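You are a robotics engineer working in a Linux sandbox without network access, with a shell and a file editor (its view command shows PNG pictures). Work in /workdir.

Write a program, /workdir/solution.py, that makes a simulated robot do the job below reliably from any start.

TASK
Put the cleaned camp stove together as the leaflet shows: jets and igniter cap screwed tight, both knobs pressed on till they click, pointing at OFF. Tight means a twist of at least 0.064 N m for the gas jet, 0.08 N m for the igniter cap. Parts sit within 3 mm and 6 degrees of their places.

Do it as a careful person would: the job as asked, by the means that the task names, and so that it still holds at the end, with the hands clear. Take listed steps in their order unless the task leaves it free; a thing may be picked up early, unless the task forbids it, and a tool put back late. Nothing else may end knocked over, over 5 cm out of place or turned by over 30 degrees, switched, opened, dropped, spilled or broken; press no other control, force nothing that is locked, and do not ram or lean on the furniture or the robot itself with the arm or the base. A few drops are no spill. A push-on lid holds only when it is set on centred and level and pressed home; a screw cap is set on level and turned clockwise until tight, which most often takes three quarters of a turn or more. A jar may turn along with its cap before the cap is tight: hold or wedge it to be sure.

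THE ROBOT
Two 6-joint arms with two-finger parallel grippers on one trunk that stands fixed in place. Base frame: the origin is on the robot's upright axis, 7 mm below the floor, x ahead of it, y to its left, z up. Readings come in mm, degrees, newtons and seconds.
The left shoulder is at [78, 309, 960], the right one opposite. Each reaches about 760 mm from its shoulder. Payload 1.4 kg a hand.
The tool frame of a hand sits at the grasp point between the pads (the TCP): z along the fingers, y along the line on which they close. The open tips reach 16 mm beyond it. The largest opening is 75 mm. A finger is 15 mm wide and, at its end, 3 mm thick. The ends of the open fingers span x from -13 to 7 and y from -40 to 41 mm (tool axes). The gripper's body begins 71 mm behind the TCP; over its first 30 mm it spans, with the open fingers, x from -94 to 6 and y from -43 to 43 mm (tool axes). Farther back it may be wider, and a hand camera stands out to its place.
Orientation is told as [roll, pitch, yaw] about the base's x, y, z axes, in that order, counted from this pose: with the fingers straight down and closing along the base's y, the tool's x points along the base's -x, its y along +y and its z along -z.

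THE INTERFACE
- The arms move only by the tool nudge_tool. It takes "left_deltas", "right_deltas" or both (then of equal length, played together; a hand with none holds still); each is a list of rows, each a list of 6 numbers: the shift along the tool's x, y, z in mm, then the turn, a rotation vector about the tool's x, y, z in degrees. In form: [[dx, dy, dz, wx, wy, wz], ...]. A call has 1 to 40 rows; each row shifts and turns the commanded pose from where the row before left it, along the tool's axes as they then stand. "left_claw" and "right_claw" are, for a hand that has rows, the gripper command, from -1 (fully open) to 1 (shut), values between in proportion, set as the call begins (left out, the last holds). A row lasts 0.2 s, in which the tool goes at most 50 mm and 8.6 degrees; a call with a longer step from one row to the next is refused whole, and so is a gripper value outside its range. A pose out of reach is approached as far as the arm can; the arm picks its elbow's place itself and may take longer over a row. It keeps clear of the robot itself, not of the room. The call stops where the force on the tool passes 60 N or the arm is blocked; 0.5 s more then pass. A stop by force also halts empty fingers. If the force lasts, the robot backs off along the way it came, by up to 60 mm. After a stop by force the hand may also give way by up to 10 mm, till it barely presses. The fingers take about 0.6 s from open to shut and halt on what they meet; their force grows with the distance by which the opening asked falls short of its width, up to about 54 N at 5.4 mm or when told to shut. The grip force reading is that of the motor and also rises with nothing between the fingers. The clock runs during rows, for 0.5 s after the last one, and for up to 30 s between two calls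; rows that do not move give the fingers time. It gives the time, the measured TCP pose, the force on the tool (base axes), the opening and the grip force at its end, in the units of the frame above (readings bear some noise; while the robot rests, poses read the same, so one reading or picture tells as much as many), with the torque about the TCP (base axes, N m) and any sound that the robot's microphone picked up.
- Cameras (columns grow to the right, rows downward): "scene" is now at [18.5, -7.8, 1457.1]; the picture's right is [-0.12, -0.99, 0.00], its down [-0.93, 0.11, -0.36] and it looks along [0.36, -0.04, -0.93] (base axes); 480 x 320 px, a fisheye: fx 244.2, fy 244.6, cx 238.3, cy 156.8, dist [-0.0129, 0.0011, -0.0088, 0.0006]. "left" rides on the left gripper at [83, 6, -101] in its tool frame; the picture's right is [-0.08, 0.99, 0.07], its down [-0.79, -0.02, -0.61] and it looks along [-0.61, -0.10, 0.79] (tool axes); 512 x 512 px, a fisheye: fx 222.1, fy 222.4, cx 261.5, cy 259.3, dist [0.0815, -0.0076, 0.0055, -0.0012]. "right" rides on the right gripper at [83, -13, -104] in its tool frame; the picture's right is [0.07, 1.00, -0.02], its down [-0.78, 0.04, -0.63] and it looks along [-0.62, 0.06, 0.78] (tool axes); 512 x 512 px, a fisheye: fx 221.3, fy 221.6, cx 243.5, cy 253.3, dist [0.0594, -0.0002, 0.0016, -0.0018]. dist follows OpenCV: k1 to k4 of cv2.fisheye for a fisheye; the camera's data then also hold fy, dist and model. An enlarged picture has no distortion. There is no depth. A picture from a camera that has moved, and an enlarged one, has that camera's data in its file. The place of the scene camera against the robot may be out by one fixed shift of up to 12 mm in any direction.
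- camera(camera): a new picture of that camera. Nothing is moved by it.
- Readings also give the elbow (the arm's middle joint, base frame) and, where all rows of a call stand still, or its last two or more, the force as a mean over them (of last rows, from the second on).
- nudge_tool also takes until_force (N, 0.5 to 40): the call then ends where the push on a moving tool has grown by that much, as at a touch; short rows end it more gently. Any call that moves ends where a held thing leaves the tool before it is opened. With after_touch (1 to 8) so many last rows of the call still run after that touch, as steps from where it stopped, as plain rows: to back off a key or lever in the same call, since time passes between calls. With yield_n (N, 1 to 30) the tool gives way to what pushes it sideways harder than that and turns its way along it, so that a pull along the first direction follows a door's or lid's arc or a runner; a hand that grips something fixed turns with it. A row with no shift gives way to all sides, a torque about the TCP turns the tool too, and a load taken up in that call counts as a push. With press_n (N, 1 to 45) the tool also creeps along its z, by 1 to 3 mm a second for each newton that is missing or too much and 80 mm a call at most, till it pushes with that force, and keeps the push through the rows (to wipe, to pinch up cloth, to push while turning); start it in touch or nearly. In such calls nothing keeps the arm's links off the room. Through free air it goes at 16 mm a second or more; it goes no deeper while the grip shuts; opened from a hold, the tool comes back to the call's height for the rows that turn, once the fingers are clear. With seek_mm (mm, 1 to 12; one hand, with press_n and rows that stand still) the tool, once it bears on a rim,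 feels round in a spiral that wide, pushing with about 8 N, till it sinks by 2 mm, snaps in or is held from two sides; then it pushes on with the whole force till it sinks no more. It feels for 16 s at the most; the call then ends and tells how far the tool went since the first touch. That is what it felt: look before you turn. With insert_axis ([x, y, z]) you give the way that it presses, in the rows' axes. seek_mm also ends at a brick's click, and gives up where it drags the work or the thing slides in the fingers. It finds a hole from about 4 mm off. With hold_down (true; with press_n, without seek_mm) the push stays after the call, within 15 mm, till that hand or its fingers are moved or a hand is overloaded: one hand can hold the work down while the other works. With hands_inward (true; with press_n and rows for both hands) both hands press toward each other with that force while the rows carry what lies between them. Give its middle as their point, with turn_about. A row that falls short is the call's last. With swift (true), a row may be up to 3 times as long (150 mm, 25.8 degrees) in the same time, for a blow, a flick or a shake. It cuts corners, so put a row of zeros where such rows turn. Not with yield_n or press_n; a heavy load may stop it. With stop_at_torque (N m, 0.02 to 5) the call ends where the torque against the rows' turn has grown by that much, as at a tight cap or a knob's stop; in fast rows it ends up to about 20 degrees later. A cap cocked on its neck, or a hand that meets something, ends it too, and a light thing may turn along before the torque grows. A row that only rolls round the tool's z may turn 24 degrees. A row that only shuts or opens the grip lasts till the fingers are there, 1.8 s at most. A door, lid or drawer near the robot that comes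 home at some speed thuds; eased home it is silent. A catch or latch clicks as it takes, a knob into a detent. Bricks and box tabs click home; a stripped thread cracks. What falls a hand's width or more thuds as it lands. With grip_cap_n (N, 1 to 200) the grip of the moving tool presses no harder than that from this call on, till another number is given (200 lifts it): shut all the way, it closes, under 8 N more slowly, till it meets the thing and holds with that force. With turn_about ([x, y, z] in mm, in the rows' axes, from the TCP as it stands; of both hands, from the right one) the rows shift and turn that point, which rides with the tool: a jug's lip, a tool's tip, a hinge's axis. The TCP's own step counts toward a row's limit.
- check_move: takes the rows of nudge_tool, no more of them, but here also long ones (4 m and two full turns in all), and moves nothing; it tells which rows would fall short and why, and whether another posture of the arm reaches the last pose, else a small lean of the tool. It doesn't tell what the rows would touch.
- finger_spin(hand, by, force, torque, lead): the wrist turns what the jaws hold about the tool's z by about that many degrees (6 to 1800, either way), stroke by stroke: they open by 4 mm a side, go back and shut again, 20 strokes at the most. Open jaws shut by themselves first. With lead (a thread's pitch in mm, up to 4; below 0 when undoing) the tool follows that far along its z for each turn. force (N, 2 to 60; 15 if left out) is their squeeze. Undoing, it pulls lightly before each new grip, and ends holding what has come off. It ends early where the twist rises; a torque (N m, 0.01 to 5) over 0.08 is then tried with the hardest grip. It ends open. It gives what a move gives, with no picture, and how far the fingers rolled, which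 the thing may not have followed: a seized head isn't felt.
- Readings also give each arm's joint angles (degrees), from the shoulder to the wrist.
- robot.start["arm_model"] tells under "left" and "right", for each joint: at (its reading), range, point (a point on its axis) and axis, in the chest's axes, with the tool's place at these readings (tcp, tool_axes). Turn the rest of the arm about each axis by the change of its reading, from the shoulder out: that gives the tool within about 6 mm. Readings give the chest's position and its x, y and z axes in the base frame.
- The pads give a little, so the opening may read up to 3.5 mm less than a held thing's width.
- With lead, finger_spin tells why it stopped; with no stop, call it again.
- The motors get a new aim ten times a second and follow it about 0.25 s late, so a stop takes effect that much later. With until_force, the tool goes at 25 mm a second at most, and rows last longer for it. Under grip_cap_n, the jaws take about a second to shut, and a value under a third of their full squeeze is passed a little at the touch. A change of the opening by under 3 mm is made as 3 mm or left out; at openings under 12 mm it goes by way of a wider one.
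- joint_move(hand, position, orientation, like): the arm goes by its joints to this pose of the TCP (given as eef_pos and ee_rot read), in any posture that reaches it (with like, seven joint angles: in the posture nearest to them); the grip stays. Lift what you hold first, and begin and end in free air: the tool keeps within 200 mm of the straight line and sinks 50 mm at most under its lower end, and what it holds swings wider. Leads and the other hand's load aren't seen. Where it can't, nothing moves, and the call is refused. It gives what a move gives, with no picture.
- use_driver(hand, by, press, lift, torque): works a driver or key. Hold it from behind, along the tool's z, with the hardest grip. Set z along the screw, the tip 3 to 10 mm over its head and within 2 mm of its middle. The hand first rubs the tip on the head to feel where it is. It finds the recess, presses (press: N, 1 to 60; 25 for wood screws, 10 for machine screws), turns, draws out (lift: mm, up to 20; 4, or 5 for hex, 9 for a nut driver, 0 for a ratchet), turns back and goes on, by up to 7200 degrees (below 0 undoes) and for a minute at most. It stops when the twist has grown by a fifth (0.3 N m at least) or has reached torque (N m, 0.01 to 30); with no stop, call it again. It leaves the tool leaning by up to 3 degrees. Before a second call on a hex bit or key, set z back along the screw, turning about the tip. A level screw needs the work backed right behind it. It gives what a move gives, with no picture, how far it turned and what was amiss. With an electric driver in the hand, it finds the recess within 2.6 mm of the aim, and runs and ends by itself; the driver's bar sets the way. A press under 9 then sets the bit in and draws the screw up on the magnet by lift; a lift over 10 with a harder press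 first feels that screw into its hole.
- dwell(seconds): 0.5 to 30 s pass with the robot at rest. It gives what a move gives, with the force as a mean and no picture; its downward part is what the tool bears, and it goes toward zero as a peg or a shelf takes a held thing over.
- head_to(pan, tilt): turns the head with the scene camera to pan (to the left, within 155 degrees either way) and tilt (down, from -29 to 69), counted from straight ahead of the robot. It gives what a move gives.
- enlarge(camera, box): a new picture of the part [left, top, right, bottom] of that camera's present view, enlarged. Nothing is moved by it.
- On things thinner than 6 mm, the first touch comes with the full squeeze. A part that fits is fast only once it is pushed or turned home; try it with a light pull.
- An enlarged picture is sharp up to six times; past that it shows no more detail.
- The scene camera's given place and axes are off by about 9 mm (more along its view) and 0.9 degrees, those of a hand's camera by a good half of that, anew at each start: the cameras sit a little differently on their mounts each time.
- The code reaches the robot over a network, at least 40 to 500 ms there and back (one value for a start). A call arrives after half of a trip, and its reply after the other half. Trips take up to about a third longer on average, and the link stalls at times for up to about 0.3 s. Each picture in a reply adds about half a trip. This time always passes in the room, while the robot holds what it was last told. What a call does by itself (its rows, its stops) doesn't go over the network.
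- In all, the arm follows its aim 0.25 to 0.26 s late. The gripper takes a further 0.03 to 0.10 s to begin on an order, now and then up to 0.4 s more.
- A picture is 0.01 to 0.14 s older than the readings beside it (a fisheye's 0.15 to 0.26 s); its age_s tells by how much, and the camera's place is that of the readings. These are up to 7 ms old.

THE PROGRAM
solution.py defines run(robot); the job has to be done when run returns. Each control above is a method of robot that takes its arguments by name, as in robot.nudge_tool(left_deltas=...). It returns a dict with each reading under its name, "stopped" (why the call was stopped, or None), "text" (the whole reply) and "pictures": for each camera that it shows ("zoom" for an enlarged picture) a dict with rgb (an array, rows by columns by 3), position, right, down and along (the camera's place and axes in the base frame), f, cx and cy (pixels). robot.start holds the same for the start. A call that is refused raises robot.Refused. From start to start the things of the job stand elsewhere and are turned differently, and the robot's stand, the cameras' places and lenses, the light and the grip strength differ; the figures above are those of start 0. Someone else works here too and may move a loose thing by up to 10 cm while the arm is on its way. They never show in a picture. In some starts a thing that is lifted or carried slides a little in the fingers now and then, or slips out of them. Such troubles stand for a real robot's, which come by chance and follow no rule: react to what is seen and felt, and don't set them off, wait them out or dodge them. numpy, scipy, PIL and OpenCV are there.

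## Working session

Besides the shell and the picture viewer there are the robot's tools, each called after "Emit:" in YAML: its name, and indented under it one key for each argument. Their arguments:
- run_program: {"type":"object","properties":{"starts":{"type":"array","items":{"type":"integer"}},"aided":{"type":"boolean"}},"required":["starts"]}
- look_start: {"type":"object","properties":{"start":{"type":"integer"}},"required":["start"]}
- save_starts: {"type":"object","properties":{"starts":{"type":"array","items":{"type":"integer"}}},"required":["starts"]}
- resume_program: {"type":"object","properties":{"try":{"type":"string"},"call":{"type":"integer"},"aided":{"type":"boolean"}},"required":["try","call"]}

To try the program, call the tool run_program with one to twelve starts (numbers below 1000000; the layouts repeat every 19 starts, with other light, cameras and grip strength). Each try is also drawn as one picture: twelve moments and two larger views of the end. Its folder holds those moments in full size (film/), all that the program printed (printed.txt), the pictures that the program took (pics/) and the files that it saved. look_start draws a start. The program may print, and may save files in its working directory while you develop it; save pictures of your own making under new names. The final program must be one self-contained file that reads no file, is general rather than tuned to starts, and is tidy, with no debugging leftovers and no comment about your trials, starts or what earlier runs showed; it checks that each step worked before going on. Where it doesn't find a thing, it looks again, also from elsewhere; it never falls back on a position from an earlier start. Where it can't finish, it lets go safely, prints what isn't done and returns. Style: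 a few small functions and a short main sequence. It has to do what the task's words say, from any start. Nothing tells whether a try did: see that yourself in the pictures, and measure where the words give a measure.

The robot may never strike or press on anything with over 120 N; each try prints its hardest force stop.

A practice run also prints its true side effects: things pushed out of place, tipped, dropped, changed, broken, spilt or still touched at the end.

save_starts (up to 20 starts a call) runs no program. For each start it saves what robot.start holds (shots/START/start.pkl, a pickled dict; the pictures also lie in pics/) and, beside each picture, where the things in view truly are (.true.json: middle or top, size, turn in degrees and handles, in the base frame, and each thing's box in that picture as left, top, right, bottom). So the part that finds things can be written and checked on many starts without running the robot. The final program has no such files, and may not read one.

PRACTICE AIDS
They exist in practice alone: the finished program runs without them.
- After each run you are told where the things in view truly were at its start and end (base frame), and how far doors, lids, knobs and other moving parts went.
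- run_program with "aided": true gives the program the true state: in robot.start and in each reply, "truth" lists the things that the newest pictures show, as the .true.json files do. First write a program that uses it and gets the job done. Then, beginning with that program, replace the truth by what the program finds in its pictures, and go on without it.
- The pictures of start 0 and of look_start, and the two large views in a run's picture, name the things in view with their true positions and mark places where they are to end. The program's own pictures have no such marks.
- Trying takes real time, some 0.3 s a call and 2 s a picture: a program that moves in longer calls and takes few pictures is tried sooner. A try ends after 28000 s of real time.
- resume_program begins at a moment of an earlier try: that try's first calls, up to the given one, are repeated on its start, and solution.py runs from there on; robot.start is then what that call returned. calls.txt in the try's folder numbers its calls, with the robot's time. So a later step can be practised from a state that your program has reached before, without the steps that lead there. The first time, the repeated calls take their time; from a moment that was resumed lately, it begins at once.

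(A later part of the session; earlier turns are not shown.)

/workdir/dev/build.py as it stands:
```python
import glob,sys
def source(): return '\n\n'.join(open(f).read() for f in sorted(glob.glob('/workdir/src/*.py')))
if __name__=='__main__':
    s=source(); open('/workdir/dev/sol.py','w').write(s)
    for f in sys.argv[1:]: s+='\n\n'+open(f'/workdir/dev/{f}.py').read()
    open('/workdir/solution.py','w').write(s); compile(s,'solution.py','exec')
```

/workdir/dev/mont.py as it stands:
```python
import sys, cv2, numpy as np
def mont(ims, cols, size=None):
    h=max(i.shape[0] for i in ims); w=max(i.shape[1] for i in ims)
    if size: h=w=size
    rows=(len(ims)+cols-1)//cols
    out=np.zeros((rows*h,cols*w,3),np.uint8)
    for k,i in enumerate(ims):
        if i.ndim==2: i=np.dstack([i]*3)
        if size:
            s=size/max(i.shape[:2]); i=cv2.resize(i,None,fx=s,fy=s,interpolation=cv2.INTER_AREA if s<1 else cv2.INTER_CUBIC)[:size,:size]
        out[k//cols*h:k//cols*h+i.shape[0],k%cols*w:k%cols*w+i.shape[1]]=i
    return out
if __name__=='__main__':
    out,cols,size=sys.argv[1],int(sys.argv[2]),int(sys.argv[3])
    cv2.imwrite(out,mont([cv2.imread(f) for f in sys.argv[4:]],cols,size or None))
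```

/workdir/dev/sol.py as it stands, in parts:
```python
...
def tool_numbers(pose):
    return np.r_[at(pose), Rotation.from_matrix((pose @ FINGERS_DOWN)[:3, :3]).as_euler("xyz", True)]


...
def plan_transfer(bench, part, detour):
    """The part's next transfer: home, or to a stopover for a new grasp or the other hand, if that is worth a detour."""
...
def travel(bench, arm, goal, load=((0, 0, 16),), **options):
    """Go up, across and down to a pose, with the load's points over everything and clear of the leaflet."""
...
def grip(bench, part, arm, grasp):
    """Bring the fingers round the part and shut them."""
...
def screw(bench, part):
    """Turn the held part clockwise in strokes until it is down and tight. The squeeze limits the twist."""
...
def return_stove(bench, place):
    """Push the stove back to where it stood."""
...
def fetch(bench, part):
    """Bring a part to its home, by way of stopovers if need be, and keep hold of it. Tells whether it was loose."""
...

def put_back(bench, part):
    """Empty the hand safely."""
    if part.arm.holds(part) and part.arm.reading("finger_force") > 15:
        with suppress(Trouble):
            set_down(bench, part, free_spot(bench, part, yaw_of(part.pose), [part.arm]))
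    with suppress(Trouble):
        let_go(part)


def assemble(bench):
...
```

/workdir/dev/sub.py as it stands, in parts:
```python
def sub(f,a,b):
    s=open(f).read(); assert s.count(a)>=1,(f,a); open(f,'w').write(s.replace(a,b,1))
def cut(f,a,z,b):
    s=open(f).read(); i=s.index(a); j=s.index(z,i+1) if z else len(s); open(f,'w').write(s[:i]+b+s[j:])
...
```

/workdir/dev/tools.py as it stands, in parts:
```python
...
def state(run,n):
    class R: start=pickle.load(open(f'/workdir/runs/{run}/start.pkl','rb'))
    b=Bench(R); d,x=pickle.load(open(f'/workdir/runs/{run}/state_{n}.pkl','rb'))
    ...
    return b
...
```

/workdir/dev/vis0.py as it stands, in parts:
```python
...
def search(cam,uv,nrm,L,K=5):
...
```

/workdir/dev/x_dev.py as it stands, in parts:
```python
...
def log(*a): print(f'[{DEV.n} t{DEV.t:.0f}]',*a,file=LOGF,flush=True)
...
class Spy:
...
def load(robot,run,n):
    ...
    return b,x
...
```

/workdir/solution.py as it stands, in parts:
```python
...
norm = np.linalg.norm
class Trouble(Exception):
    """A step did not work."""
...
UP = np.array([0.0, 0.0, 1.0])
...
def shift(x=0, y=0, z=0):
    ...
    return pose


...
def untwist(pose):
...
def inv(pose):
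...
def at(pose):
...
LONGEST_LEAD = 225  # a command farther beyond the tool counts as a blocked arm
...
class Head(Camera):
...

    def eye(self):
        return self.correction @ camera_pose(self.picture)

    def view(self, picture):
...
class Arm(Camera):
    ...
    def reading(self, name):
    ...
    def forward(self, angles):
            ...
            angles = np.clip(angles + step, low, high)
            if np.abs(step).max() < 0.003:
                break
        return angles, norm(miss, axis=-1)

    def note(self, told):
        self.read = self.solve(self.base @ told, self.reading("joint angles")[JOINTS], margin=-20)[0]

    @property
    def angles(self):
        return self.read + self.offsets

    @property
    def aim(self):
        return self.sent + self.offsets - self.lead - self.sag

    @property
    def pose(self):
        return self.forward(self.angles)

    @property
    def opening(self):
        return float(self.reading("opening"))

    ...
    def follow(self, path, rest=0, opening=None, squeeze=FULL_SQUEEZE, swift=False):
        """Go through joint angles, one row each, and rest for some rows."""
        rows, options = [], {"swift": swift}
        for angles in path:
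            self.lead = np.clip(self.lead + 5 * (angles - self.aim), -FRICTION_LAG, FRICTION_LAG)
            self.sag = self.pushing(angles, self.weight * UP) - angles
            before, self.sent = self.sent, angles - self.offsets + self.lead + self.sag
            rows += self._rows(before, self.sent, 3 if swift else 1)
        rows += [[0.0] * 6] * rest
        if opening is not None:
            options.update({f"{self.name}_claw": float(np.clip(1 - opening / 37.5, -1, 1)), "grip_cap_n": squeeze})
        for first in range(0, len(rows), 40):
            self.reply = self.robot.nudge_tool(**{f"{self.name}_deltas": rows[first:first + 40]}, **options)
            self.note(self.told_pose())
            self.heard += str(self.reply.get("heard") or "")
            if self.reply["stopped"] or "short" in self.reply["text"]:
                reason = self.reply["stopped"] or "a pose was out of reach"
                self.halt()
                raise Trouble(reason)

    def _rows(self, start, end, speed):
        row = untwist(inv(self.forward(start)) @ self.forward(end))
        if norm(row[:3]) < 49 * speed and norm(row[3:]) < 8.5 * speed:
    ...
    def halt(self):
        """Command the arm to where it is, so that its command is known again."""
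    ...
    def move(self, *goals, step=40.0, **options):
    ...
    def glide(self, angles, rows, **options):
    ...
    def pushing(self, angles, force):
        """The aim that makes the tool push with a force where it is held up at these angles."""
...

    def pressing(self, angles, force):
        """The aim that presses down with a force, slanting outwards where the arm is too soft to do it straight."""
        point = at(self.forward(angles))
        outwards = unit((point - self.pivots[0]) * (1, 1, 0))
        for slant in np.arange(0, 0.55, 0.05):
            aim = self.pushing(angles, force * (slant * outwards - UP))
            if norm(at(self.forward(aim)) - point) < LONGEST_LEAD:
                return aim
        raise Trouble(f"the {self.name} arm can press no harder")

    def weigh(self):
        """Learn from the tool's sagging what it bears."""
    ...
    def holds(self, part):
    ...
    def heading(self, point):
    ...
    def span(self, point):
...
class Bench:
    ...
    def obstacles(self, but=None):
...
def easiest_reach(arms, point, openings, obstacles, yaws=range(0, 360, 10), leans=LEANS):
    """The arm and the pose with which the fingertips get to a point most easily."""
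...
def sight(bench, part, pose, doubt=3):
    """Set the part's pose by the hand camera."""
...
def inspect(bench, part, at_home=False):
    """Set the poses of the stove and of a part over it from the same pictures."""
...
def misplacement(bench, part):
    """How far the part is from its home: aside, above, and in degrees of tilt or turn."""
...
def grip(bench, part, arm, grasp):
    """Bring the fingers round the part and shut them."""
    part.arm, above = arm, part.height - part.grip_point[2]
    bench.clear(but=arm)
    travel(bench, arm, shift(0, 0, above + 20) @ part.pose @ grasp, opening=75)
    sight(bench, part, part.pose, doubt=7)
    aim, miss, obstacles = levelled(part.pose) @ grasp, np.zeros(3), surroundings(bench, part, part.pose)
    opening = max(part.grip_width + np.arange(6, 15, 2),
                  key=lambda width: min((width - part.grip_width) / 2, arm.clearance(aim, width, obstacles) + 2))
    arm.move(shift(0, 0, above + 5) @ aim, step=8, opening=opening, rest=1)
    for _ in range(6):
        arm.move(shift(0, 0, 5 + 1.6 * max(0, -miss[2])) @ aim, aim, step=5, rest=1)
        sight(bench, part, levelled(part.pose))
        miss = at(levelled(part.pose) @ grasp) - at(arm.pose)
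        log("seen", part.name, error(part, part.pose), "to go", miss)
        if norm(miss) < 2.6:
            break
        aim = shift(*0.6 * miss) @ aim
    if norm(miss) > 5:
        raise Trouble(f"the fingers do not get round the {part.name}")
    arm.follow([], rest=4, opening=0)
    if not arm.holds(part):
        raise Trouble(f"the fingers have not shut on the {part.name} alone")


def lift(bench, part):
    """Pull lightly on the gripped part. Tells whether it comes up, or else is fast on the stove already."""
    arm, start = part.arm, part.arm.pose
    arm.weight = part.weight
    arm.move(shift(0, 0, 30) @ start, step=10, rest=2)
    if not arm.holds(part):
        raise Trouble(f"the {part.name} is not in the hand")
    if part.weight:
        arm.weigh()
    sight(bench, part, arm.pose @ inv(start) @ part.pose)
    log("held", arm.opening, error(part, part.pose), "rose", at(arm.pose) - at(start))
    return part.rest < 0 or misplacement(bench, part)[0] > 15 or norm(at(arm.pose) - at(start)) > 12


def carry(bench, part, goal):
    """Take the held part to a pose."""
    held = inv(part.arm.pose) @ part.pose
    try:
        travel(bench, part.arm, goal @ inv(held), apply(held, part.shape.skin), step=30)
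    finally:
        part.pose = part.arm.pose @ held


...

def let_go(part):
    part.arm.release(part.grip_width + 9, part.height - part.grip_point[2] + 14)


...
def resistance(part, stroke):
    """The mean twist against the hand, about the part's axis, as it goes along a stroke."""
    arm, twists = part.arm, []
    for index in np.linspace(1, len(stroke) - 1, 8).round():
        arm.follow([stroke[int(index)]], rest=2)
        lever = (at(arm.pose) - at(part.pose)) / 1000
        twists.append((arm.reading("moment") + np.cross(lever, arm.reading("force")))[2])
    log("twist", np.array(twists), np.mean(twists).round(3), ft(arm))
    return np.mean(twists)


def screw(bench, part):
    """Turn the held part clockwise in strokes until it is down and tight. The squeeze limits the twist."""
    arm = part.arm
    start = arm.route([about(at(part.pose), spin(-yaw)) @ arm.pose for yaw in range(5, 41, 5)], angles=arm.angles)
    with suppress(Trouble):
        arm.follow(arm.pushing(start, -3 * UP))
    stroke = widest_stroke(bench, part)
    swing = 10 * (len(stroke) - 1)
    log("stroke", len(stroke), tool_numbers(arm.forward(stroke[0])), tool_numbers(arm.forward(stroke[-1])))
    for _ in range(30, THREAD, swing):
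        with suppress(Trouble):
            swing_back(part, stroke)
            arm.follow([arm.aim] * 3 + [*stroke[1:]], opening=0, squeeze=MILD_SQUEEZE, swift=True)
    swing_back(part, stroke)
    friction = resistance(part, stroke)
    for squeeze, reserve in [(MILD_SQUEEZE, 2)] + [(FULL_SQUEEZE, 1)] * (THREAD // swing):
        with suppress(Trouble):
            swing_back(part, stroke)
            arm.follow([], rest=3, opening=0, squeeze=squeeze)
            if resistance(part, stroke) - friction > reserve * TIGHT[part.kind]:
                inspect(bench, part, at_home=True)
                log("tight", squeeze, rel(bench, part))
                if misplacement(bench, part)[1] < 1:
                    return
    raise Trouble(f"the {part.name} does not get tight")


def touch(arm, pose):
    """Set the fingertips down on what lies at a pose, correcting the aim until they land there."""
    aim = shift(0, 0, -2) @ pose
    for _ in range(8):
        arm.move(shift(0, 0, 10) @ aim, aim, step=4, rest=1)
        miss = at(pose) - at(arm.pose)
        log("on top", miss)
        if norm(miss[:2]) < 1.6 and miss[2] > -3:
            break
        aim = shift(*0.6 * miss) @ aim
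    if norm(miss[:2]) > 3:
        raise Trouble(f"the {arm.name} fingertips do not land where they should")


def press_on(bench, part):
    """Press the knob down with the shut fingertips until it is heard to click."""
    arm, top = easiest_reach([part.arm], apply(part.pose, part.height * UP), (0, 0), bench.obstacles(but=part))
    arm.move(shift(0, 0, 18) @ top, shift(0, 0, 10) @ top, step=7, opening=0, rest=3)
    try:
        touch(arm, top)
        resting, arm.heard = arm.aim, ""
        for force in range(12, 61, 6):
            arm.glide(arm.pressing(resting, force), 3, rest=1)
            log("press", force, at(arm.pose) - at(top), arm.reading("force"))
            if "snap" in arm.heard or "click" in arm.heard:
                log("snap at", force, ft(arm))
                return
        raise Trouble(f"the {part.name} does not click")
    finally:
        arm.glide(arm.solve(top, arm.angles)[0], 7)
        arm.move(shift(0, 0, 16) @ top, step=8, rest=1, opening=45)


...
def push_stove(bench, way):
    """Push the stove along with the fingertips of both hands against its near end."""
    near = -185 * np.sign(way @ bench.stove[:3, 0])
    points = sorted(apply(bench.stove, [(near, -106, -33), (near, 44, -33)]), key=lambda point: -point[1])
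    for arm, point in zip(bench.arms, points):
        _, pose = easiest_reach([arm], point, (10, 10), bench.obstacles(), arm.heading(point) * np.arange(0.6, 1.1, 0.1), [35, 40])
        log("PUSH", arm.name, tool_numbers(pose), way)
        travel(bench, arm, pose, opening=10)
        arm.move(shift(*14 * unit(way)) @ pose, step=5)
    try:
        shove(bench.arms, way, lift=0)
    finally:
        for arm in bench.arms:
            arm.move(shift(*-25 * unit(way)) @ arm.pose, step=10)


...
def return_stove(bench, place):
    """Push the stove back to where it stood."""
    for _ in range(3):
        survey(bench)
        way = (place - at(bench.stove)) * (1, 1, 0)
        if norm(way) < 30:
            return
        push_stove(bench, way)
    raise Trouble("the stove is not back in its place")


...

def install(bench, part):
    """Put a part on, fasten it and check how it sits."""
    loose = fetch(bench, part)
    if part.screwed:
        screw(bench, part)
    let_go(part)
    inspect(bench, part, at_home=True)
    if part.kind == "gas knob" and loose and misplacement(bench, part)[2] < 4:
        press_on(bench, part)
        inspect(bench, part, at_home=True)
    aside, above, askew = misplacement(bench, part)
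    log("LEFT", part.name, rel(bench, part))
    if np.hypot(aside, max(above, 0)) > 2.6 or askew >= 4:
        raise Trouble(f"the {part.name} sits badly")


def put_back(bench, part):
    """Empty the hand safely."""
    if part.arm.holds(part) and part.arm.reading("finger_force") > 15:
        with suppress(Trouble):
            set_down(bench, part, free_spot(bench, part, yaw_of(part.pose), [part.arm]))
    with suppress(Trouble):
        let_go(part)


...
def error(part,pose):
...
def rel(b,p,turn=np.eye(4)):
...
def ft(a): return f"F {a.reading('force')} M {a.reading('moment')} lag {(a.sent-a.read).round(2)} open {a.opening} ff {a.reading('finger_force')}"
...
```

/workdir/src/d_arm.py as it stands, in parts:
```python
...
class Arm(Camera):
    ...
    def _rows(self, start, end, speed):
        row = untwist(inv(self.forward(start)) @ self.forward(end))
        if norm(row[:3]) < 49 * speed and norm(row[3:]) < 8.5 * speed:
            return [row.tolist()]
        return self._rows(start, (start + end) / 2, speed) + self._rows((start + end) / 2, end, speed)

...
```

```bash
cd /workdir && cat > /tmp/caps.py <<'E'
import re,glob,numpy as np
for kind in ['burner cap','flame ring','burner head','pan support']:
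  rows=[]
  for f in sorted(glob.glob('/workdir/runs/03[3-6]*/log.txt')):
    last=None
    for l in open(f):
        m=re.search(r'(lowered|LEFT).*gap \[(.*?)\] true \[(.*?)\]',l)
        if not m: continue
        g=np.array(m[2].split(),float); t=np.array(m[3].split(),float)
        if m[1]=='lowered': last=(g,t)
        elif kind in l: rows.append((np.hypot(*last[0][:2]),np.hypot(*last[1][:2]),np.hypot(*g[:2]),np.hypot(*t[:2]),g[2],t[2]))
  r=np.array(rows); r=r[np.argsort(-r[:,3])]
  print(kind,len(r),'mean',r.mean(0).round(2)); print(r[:6 if 'cap' in kind else 3].round(1))
E
python3 /tmp/caps.py
```

```text
burner cap 30 mean [ 0.96  1.54  1.2   1.64 -0.64 -0.7 ]
[[ 0.6  2.2  1.5  2.8 -0.9 -0.7]
 [ 1.4  1.6  1.6  2.7 -1.  -0.7]
 [ 0.8  2.5  2.   2.7 -0.8 -0.7]
 [ 1.3  1.4  1.8  2.6  0.1 -0.7]
 [ 0.5  1.1  1.7  2.5 -0.5 -0.7]
 [ 0.8  1.   0.8  2.3  0.  -0.7]]
flame ring 34 mean [ 1.16  1.26  0.82  1.05 -1.46 -0.7 ]
[[ 1.7  0.8  2.4  2.1 -1.3 -0.7]
 [ 2.   1.8  0.7  1.8 -1.6 -0.7]
 [ 1.1  1.7  0.4  1.7 -1.9 -0.7]]
burner head 34 mean [ 1.25  1.14  1.06  1.08 -0.8   0.  ]
[[ 0.3  2.8  0.6  2.5 -0.2  0. ]
 [ 2.   2.2  0.7  2.2 -0.5  0. ]
 [ 1.2  1.8  0.6  1.9 -0.7  0. ]]
pan support 30 mean [ 0.81  1.06  0.71  1.02 -0.78  0.  ]
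[[ 1.7  2.   1.9  2.   0.6  0. ]
 [ 0.1  1.9  0.3  1.9 -1.1  0. ]
 [ 0.9  1.8  0.6  1.8 -1.1  0. ]]
```

```bash
cd /workdir && cat dev/sub.py && PYTHONPATH=dev python3 - <<'E'
from sub import *
sub(D,'''            if self.reply["stopped"] or "short" in self.reply["text"]:
                reason = self.reply["stopped"] or "a pose was out of reach"
                self.halt()
                raise Trouble(reason)
''','''            if self.reply["stopped"] or "short" in self.reply["text"]:
                reason, goal = self.reply["stopped"], self.forward(self.aim)
                self.halt()
                if reason or norm(untwist(inv(goal) @ self.pose)) > 20:
                    raise Trouble(reason or "a pose was out of reach")
                return
''')
sub(D,'''    def eye(self):
        return self.pose @ self.mount
''','''    @property
    def clicked(self):
        """Whether a push fit was heard to go home, and not to come off again."""
        return max(self.heard.rfind("snap"), self.heard.rfind("click")) > self.heard.rfind("pop")

    def eye(self):
        return self.pose @ self.mount
''')
sub(D,'''    def pressing(self, angles, force):''','''    def pressing(self, angles, force, longest_lead=LONGEST_LEAD):''')
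sub(D,'''            aim = self.pushing(angles, force * (slant * outwards - UP))
            if norm(at(self.forward(aim)) - point) < LONGEST_LEAD:
                return aim
        raise Trouble(f"the {self.name} arm can press no harder")''','''            aim = self.pushing(angles, force * (slant * outwards - UP))
            if norm(at(self.forward(aim)) - point) < longest_lead:
                return aim
        raise Trouble(f"the {self.name} arm is too soft for this force")''')
sub(F,'''    part.arm, above = arm, part.height - part.grip_point[2]
''','''    part.arm, arm.heard, above = arm, "", part.height - part.grip_point[2]
''')
cut(F,'def lift(bench, part):','def carry(','''def pull_off(part):
    """Pull harder and harder on a gripped knob until it is heard to come off."""
    arm, start = part.arm, part.arm.aim
    try:
        for force in range(3, 28, 3):
            arm.glide(arm.pressing(start, -force, longest_lead=110), 2, rest=1)
            log("pull", force, at(arm.pose), at(arm.forward(arm.aim)), ft(arm))
            if "pop" in arm.heard:
                return
        raise Trouble(f"the {part.name} does not come off again")
    finally:
        arm.glide(start, 6, rest=2)


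def lift(bench, part):
    """Pull lightly on the gripped part. Tells whether it comes up, or else is fast in its place already."""
    arm, start = part.arm, part.arm.pose
    arm.weight = part.weight
    arm.move(shift(0, 0, 30) @ start, step=10, rest=2)
    aside, _, askew = misplacement(bench, part)
    if part.rest > 0 and aside < 15 and norm(at(arm.pose) - at(start)) < 12:
        if part.screwed or askew < 2.5:
            return False
        pull_off(part)
    if not arm.holds(part):
        raise Trouble(f"the {part.name} is not in the hand")
    if part.weight:
        arm.weigh()
    part.pose = arm.pose @ inv(start) @ part.pose
    sight(bench, part, part.pose)
    log("held", arm.opening, error(part, part.pose), "rose", at(arm.pose) - at(start))
    return True


''')
sub(F,'''    for index in np.linspace(1, len(stroke) - 1, 8).round():
        arm.follow([stroke[int(index)]], rest=2)
        lever = (at(arm.pose) - at(part.pose)) / 1000
        twists.append((arm.reading("moment") + np.cross(lever, arm.reading("force")))[2])
    log("twist", np.array(twists), np.mean(twists).round(3), ft(arm))
    return np.mean(twists)
''','''    with suppress(Trouble):
        for index in np.linspace(1, len(stroke) - 1, 8).round():
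            arm.follow([stroke[int(index)]], rest=2)
            lever = (at(arm.pose) - at(part.pose)) / 1000
            twists.append((arm.reading("moment") + np.cross(lever, arm.reading("force")))[2])
    log("twist", np.array(twists), np.mean(twists).round(3), ft(arm))
    return sum(twists) / max(len(twists), 5)
''')
cut(F,'def touch(arm, pose):','def press_on(','''def touch(arm, pose):
    """Set the fingertips down on what lies at a pose, correcting the aim in the air first."""
    aim = pose
    for height in (7, 5, *[-2] * 7):
        arm.move(shift(0, 0, height + 10) @ aim, shift(0, 0, height) @ aim, step=4, rest=1)
        miss = at(pose) + max(height, 0) * UP - at(arm.pose)
        log("on top", miss)
        if height < 0 and norm(miss[:2]) < 1.6 and miss[2] > -3:
            break
        aim = shift(*0.6 * miss) @ aim
    if norm(miss[:2]) > 3:
        raise Trouble(f"the {arm.name} fingertips do not land where they should")


''')
sub(F,'''        resting, arm.heard = arm.aim, ""
''','''        resting = arm.aim
''')
sub(F,'''            if "snap" in arm.heard or "click" in arm.heard:''','''            if arm.clicked:''')
sub(G,'''    if part.kind == "gas knob" and loose and misplacement(bench, part)[2] < 4:
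        press_on(bench, part)
        inspect(bench, part, at_home=True)
    aside, above, askew = misplacement(bench, part)
    log("LEFT", part.name, rel(bench, part))
    if np.hypot(aside, max(above, 0)) > 2.6 or askew >= 4:
        raise Trouble(f"the {part.name} sits badly")
''','''    if part.kind == "gas knob" and loose and not part.arm.clicked:
        press_on(bench, part)
        check(bench, part)
''')
sub(G,'''    let_go(part)
    inspect(bench, part, at_home=True)
''','''    let_go(part)
    check(bench, part)
''')
sub(G,'''def install(bench, part):''','''def check(bench, part):
    """Make sure that the part, let go, sits in its place."""
    inspect(bench, part, at_home=True)
    aside, above, askew = misplacement(bench, part)
    log("LEFT", part.name, rel(bench, part))
    if np.hypot(aside, max(above - 1.5, 0)) > 2.6 or askew > 4:
        raise Trouble(f"the {part.name} sits badly")


def install(bench, part):''')
sub(G,'''    """Empty the hand safely."""
    if part.arm.holds(part) and part.arm.reading("finger_force") > 15:''','''    """Empty the hand safely: on a free spot, unless the part is in its place."""
    aside, above, _ = misplacement(bench, part)
    if part.arm.holds(part) and part.arm.reading("finger_force") > 15 and (aside > 8 or above > part.rest + 4):''')
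sub(G,'''        if norm(way) < 30:''','''        if norm(way) < 42:''')
sub(G,'''        _, pose = easiest_reach([arm], point, (10, 10), bench.obstacles(), arm.heading(point) * np.arange(0.6, 1.1, 0.1), [35, 40])
''','''        yaws, lean = arm.heading(point) * np.arange(0.6, 1.1, 0.1), np.clip((arm.span(point) - 190) / 4, 10, 40)
        _, pose = easiest_reach([arm], point, (10, 10), bench.obstacles(), yaws, [lean - 5, lean])
''')
E
grep -h "LEFT" runs/03[3-6]*/log.txt | sed 's/  */ /g; s/\[ /[/g; s/ \]/]/g; s/.*LEFT [a-z]* //; s/ true.*//' | awk '{k=$1; for(i=1;i<=NF;i++) if($i=="gap") z=$(i+3); if(!(k in m)||z>m[k]) m[k]=z} END{for(k in m) print k, m[k]}'; python3 dev/build.py x_dev x_a && python3 -c "import ast;ast.parse(open('solution.py').read())"
```

```text
def sub(f,a,b):
    s=open(f).read(); assert s.count(a)>=1,(f,a); open(f,'w').write(s.replace(a,b,1))
def cut(f,a,z,b):
    s=open(f).read(); i=s.index(a); j=s.index(z,i+1) if z else len(s); open(f,'w').write(s[:i]+b+s[j:])
A,B,C,D,E,F,G=[f'/workdir/src/{n}.py' for n in('a_geometry','b_shapes','c_vision','d_arm','e_survey','f_handle','g_job')]
pan 0.6
cap 0.2
flame -0.4
burner 0.1
gas 1.4
```

```bash
cd /workdir && PYTHONPATH=dev python3 - <<'E'
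from sub import *
cut(G,'def check(bench, part):','def put_back(','''def check(bench, part, height=0):
    """Make sure that the part, let go, sits in its place, or so high over it."""
    inspect(bench, part, at_home=True)
    aside, above, askew = misplacement(bench, part)
    log("RESTS" if height else "LEFT", part.name, rel(bench, part))
    if np.hypot(aside, max(above - height, 0)) > 2.6 or askew > 3.5:
        raise Trouble(f"the {part.name} sits badly")


def install(bench, part):
    """Put a part on, fasten it and check how it sits."""
    loose = fetch(bench, part)
    if part.screwed:
        screw(bench, part)
    let_go(part)
    if part.kind == "gas knob" and loose and not part.arm.clicked:
        check(bench, part, part.rest)
        press_on(bench, part)
    check(bench, part)


''')
import re,glob,numpy as np
m={}
for f in sorted(glob.glob('/workdir/runs/03[3-6]*/log.txt')):
    for l in open(f):
        k=re.search(r'LEFT (.*) gap \[(.*?)\]',l)
        if k: m.setdefault(k[1].replace('small ','').replace('large ',''),[]).append(round(float(np.linalg.norm(np.array(k[2].split(),float)[3:])),1))
for k in m: print(k,sorted(m[k])[-7:])
E
cat > dev/x_c.py <<'E'
def run(robot):
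    robot=Spy(robot); b,x=load(robot,'036_start34',701)
    assemble(b); return_stove(b,at(b.stove)+(62,0,0))
E
python3 dev/build.py x_dev x_c
```

```text
gas jet [0.4, 0.5, 0.5, 0.5, 0.5, 0.5, 0.7]
burner head [0.8, 0.9, 0.9, 1.1, 1.2, 1.5, 2.0]
flame ring [0.5, 0.5, 0.5, 0.5, 0.6, 0.6, 0.6]
burner cap [0.6, 0.7, 0.8, 0.9, 1.0, 1.0, 1.7]
pan support [0.4, 0.5, 0.5, 0.5, 0.5, 0.6, 0.6]
igniter cap [0.2, 0.2, 0.2, 0.3, 0.3, 1.1, 1.8]
gas knob [1.4, 2.0, 2.0, 8.8, 8.8, 9.4, 9.9]
```

Emit:
resume_program:
  try: "036_start34"
  call: 701
  aided: true

```text
start 34: the program ran to its end; ended at 1576 s after 161 calls; force stops 0; side effects: none; picture: runs/037_start34/film.png
truly, at the start (base frame, mm): camp stove middle [613.0, -76.0, 781.0], turned -177.0 degrees; small burner head middle [548.0, 233.0, 758.0], turned 50.0 degrees; small flame ring middle [462.0, 311.0, 759.0], turned 96.0 degrees; small burner cap middle [488.0, 199.0, 756.0], turned 91.0 degrees; pan support middle [688.0, 232.0, 775.0], turned -161.0 degrees; large burner head middle [526.0, -345.0, 758.0], turned -129.0 degrees; large flame ring middle [431.0, -343.0, 759.0], turned -172.0 degrees; large burner cap middle [460.0, -415.0, 756.0], turned -52.0 degrees; pan support middle [650.0, -343.0, 775.0], turned -108.0 degrees; gas knob middle [492.0, 131.0, 761.0], turned 49.0 degrees; gas jet middle [512.0, -288.0, 756.0], turned 105.0 degrees; gas knob middle [432.0, -275.0, 761.0], turned -113.0 degrees; igniter cap middle [580.0, 289.0, 758.0], turned -100.0 degrees; beige parts tray middle [574.0, -358.0, 750.0], turned -92.0 degrees
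truly, at the end (base frame, mm): camp stove middle [614.0, -77.0, 781.0], turned 176.0 degrees; small burner head middle [691.0, -103.0, 803.0], turned 177.0 degrees; small flame ring middle [695.0, -100.0, 818.0], turned -21.0 degrees; small burner cap middle [695.0, -100.0, 831.0], turned 23.0 degrees; pan support middle [531.0, -90.0, 820.0], turned 176.0 degrees; large burner head middle [527.0, -93.0, 803.0], turned 176.0 degrees; large flame ring middle [530.0, -90.0, 818.0], turned -134.0 degrees; large burner cap middle [530.0, -90.0, 831.0], turned -18.0 degrees; pan support middle [694.0, -99.0, 820.0], turned -93.0 degrees; gas knob middle [701.0, 6.0, 807.0], turned 176.0 degrees; gas knob middle [537.0, 16.0, 807.0], turned 176.0 degrees; igniter cap middle [619.0, 11.0, 803.0], turned -129.0 degrees; beige parts tray middle [574.0, -358.0, 750.0], turned -92.0 degrees
```

```bash
cd /workdir && dev/R 037_start34 700 900 170 | grep -v "fit#\|stage\|again\|seen\|hover" | sed 's/ M \[[^F]*/ /g'
```

```text
[701 t0] STATE 701
[701 t0] PLAN small gas knob left 15.0 15.0 [633. 14. 826. 0. -40. -33.] HOME [632. 13. 826. 0. -40. -21.]
[703 t1304] TEXT nudge_tool left hand out of reach, approached as far as the arm can: row 15 (row 15: the arm is stretched; short by 7.0 mm and 1.0 degrees)
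[704 t1305] TROUBLE a pose was out of reach
[711 t1314] stove [np.float64(0.28), np.float64(0.65)]
[718 t1314] STATE 718
[718 t1314] PLAN small gas knob left 15.1 15.1 [633. 14. 826. -0. -40. -33.] HOME [632. 13. 826. 0. -40. -21.]
[729 t1347] pull 3 [632.94 13.99 835.43] [645.45 7.01 885.27] F [9.6 -5.1 -11.] 
[730 t1349] pull 6 [634.17 14.67 836.33] [654.76 2.23 910.72] F [0.9 -0.1 -12.] 
[731 t1350] pull 9 [634.3 14.49 837.91] [662.91 -2.01 937.07] F [3.1 -1.4 -14.2] 
[732 t1351] TEXT nudge_tool heard: pop
[732 t1351] pull 12 [659.91 0.25 935.22] [667.78 -4.7 961.02] F [0.8 -1.3 -0.8] 
[734 t1354] held 33.1 [3.6 -2.5 3.4 2. 1.5] rose [-4.03 1.79 21.13]
[741 t1361] lowered gap [0.2 -0.4 1.7 0.3 -0.1 -0.2] true [0.5 0.3 1. -2.] sc [0.68 0.66] F [0.8 -0.2 3.7] 
[745 t1366] RESTS small gas knob gap [-0.2 0.1 1.7 0.1 0.4 -0.] true [0.5 1.3 1. -1.] sc [0.68 0.69]
[747 t1372] on top [1.3 -1.47 3.18]
[748 t1374] on top [1.19 -0.4 2.18]
[749 t1375] on top [-1.36 -0.21 0.2]
[750 t1377] press 12 [-1.54 -0.98 -7.43] [2.7 -2.3 13.3]
[751 t1379] press 18 [-2.3 0.43 -10.34] [-3. 0.8 16.9]
[752 t1380] press 24 [-3.56 1.68 -14.97] [2.2 -1.6 22.3]
[753 t1382] press 30 [-4.72 0.03 -22.84] [-1.2 1.4 27.3]
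[754 t1383] TEXT nudge_tool heard: snap
[754 t1383] press 36 [-2.85 -0.86 -23.96] [-12.4 6.7 33.6]
[754 t1383] snap at 36 F [-12.4 6.7 33.6] 
[758 t1387] LEFT small gas knob gap [0.4 -0.7 0.9 0. -0. 0.1] true [0.5 0.3 0. -1.] sc [0.68 0.71]
[758 t1387] STATE 758
[758 t1387] PLAN large gas knob right 11.9 5.5 [432. -278. 780. 0. 0. 7.] STOPOVER [443. -415. 780. 0. 0. -90.]
[768 t1418] held 32.8 [0.4 2.4 0. -0. 0.8] rose [-1.84 0.92 27.32]
[773 t1431] PLAN large gas knob right 3.3 3.3 [439. -418. 782. 0. -20. 30.] HOME [473. 12. 827. -1. -20. 60.]
[782 t1446] held 32.8 [1.9 1.6 0. 0.4 0.3] rose [-2.84 2.88 25.58]
[789 t1460] lowered gap [0.8 0.3 2. 0. 0.1 -0.1] true [0.5 0.1 1. -0.] sc [0.66 0.71] F [-1.2 -1.3 3.8] 
[793 t1465] RESTS large gas knob gap [0.4 -0. 1.9 0.3 -0.1 -0.2] true [0.5 0.1 1. -0.] sc [0.69 0.7]
[795 t1471] on top [-1.44 -2.55 0.38]
[796 t1473] on top [0.52 1.62 3.7]
[797 t1475] on top [-0.28 -1.62 -0.23]
[798 t1477] on top [-0.37 1.31 -0.16]
[799 t1478] press 12 [-0.99 -2.73 -2.46] [2.5 1.5 14.8]
[800 t1480] press 18 [-2.33 -3.94 -4.16] [-0.2 0.6 19.3]
[801 t1482] press 24 [-5.03 -6.28 -7.55] [-0.1 -0.5 24.4]
[802 t1483] press 30 [-6.44 -7.48 -12.97] [-0.1 -0.1 28.]
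[803 t1484] TEXT nudge_tool heard: snap
[803 t1484] press 36 [-6.22 -8.18 -14.67] [1.5 1.1 35.6]
[803 t1484] snap at 36 F [1.5 1.1 35.6] 
[807 t1488] LEFT large gas knob gap [0.2 0. 0.7 -0.1 0.1 -0.] true [0.5 0.1 0. -0.] sc [0.65 0.75]
[812 t1494] stove [np.float64(0.28), np.float64(0.64)]
[817 t1494] PUSH left [362.77 18.79 789.18 -0. -40. -25.55] [60.13 3.16 0.]
[820 t1507] PUSH right [361.77 -136.46 789.18 -0. -40. 16.91] [60.13 3.16 0.]
[825 t1517] shove 4 [8.78 3.5 -1.34 0.75 -0.54 0.34] F [-9.5 3.9 5.7] F [-16.2 -3.7 13.4] 
[827 t1520] shove 5.5 [9.15 4.1 -1.05 1.03 -0.72 0.6] F [-11.4 4. 8.3] F [-18.5 -3. 16.8] 
[829 t1524] shove 7.7 [9.94 4.33 -0.71 1.45 -0.71 0.77] F [-12. 3.6 6.2] F [-20.2 -3.6 16.9]
[831 t1527] shove 9.9 [10.44 4.54 -0.41 1.74 -0.61 0.89] F [-12.6 1.9 6.6] F [-18.9 -2.6 14.4] M
[833 t1531] shove 12.1 [10.94 4.86 -0.21 2.04 -0.4 1.07] F [-13.8 2.2 7.4] F [-20.5 -2.1 14.4] 
[835 t1534] shove 14.3 [11.1 5.01 0.17 2.34 -0.41 1.29] F [-12.9 1.9 3.5] F [-21. -1.6 12.4] M
[837 t1538] shove 16.5 [11.48 5.13 0.49 2.63 -0.3 1.3] F [-14. 2.3 2.9] F [-21.1 -2.1 12.8] M 
[839 t1541] shove 18.7 [23.49 8.56 3.89 12.85 2.5 1.69] F [-10.5 2.5 0.9] F [-17.4 -0.8 4.9] 
[841 t1544] shove 19.2 [33.95 8.96 2.01 22.97 3.46 2.35] F [-12.4 2.4 4.3] F [-22.3 -3.6 11.3
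[843 t1548] shove 19.9 [45.65 12.04 0.69 33.37 4.92 2.34] F [-14.5 3.5 3.7] F [-23.6 -2.7 13.
[845 t1551] shove 20.5 [59.34 13.65 0.76 45.4 6.09 2.72] F [-10.6 2.3 1.9] F [-21.3 -2.7 9.3]
[847 t1554] shove 20.8 [73.05 16.15 0.29 57.12 7.49 2.58] F [-11.8 1.7 1.7] F [-24.1 -1.9 12.6
[857 t1570] stove [np.float64(0.27), np.float64(0.59)]
```

```bash
cd /workdir/dev && cat tools.py | head -40 && cat > /tmp/t.py <<'E'
from tools import *
b,x=state('037_start34',701) if isinstance(state('037_start34',701),tuple) else (state('037_start34',701),None)
import sol
p=[q for q in b.parts if q.name=='small gas knob'][0]
t=sol.plan_transfer(b,p,2); arm=t.arm
def follow(path,**k):
    for a in path: print((a-arm.offsets).round(1), sol.tool_numbers(arm.forward(a)).round())
    arm.sent=arm.read=path[-1]-arm.offsets; arm.lead=arm.sag=np.zeros(6); print()
arm.follow=follow
sol.travel(b,arm,sol.shift(0,0,43)@p.pose@t.grasp)
print(arm.low,arm.high,arm.offsets)
E
PYTHONPATH=. python3 /tmp/t.py
```

```text
import sys,pickle,glob,time
sys.path.insert(0,'/workdir/dev')
import build
exec(compile(build.source(),'sol','exec'))
from mont import mont
np.set_printoptions(precision=2,suppress=True,linewidth=180)
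def draw(view,items,scale=1,col=(255,0,255),img=None):
    if img is None: img=cv2.resize(np.uint8(np.clip(view.rgb,0,255)),None,fx=scale,fy=scale,interpolation=cv2.INTER_CUBIC)[...,::-1].copy()
    for shape,pose in items:
        p,w=shape.outline(apply(inv(pose),at(view.pose))); P=apply(pose,p); W=w@pose[:3,:3].T
        ok=view.covers(view.project(P))&~view.blocked(P); P,W=P[ok],W[ok]
        uv=view.project(P); t=unit(view.project(P+.05*W)-uv)*1.0
        for u,d in zip((uv+.5)*scale-.5,t):
            cv2.line(img,tuple(np.round((u-d)*16).astype(int)),tuple(np.round((u+d)*16).astype(int)),col,1,cv2.LINE_AA,4)
    return img
def true_pose(t):
    n=t['name']; P=shift(t['centre'][0],t['centre'][1],t['foot_top_z'][0])@spin(t['yaw'])
    if n=='camp stove': return P@shift(0,18.3,50)
    if 'head' in n: return P@shift(-3.5,-3.5,0)
    return P
import json
def loadpic(f):
    d=json.load(open(f[:-4]+'.json')); d['rgb']=cv2.imread(f)[...,::-1]; return d
def fake(start):
    class R: pass
    R.start=pickle.load(open(f'/workdir/shots/{start}/start.pkl','rb')); return R
def state(run,n):
    class R: start=pickle.load(open(f'/workdir/runs/{run}/start.pkl','rb'))
    b=Bench(R); d,x=pickle.load(open(f'/workdir/runs/{run}/state_{n}.pkl','rb'))
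    for o,v in zip(b.arms+[b.head],d): vars(o).update(v)
    b.stove=x['stove']; b.trays=x['trays']; b.leaflet=x.get('leaflet'); b.level=x.get('level',at(b.trays[0])[2]+50)
    for p,(pose,dn,a) in zip(b.parts,x['parts']): p.pose=pose; p.done=dn; p.arm=None if a is None else b.arms[a]
    return b
log=print
def triangulate(obs,guess=(700,0,850)):
    r=least_squares(lambda p:np.concatenate([v.project(p[None])[0]-uv for v,uv in obs]).astype(float),np.array(guess,float),diff_step=1e-3,x_scale=10); return r.x,np.abs(r.fun).max()Traceback (most recent call last):
  File "/tmp/t.py", line 1, in <module>
    from tools import *
  File "/workdir/dev/tools.py", line 4, in <module>
    exec(compile(build.source(),'sol','exec'))
    ~~~~^^^^^^^^^^^^^^^^^^^^^^^^^^^^^^^^^^^^^^
  File "sol", line 13, in <module>
    for u,d in zip((uv+.5)*scale-.5,t):
    ^^
ModuleNotFoundError: No module named 'cv2'
```

```bash
cd /workdir/dev && cat > t_x.py <<'E'
from tools import *
b=state('037_start34',701)
p=[q for q in b.parts if q.name=='small gas knob'][0]
t=plan_transfer(b,p,2); arm=t.arm
def follow(path,**k):
    for a in path[10:]: print((a-arm.offsets).round(1), tool_numbers(arm.forward(a)).round())
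    arm.sent=arm.read=path[-1]-arm.offsets; arm.lead=arm.sag=np.zeros(6); print()
arm.follow=follow
travel(b,arm,shift(0,0,43)@p.pose@t.grasp)
print(arm.low,arm.high,arm.offsets)
E
python3 t_x.py
```

```text
PLAN small gas knob left 15.0 15.0 [633.  14. 826.   0. -40. -33.] HOME [632.  13. 826.   0. -40. -21.]

stage [0. 0. 0.] [0. 0. 0.]
[18.1 35.3 76.4 38.  86.3 -3. ] [535. 138. 922.  -0. -29. -24.]
[20.4 41.3 68.5 37.1 86.2 -2.8] [559. 107. 917.  -0. -32. -26.]
[22.4 48.4 58.4 37.4 85.8 -2.8] [584.  76. 912.  -0. -35. -28.]
[24.2 57.8 43.6 40.2 85.3 -3. ] [608.  45. 907.  -0. -37. -30.]
[25.7 67.6 28.  41.2 84.7 -3.2] [632.  15. 902.   0. -42. -33.]
[25.7 67.6 28.  41.2 84.7 -3.2] [632.  15. 902.   0. -42. -33.]
[25.7 69.5 28.  40.6 84.7 -3.3] [633.  14. 882.   0. -41. -33.]
[25.7 70.2 28.  40.3 84.7 -3.3] [633.  14. 876.   0. -40. -33.]
[25.7 70.6 28.  40.2 84.7 -3.3] [633.  14. 871.   0. -40. -33.]
[25.7 70.9 28.  40.1 84.7 -3.3] [633.  14. 869.   0. -40. -33.]
[25.7 70.9 28.  40.1 84.7 -3.3] [633.  14. 869.   0. -40. -33.]

stage [ 0.01 -0.    0.  ] [0. 0. 0.]
[-148.  -88.   26.  -88.    2. -118.] [173. 118. 175.  88. 178. 118.] [-0.71 -0.73 -3.45  5.42  0.22 -2.25]
```

```bash
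cd /workdir && PYTHONPATH=dev python3 - <<'E'
from sub import *
sub(D,'''        if norm(row[:3]) < 49 * speed and norm(row[3:]) < 8.5 * speed:''','''        elbow = abs(end[2] - start[2]) / max(end[2], self.low[2])
        if max(norm(row[:3]) / 49, norm(row[3:]) / 8.5, 6 * elbow) < speed:''')
E
python3 dev/build.py x_dev x_a
```

```text
(no output)
```

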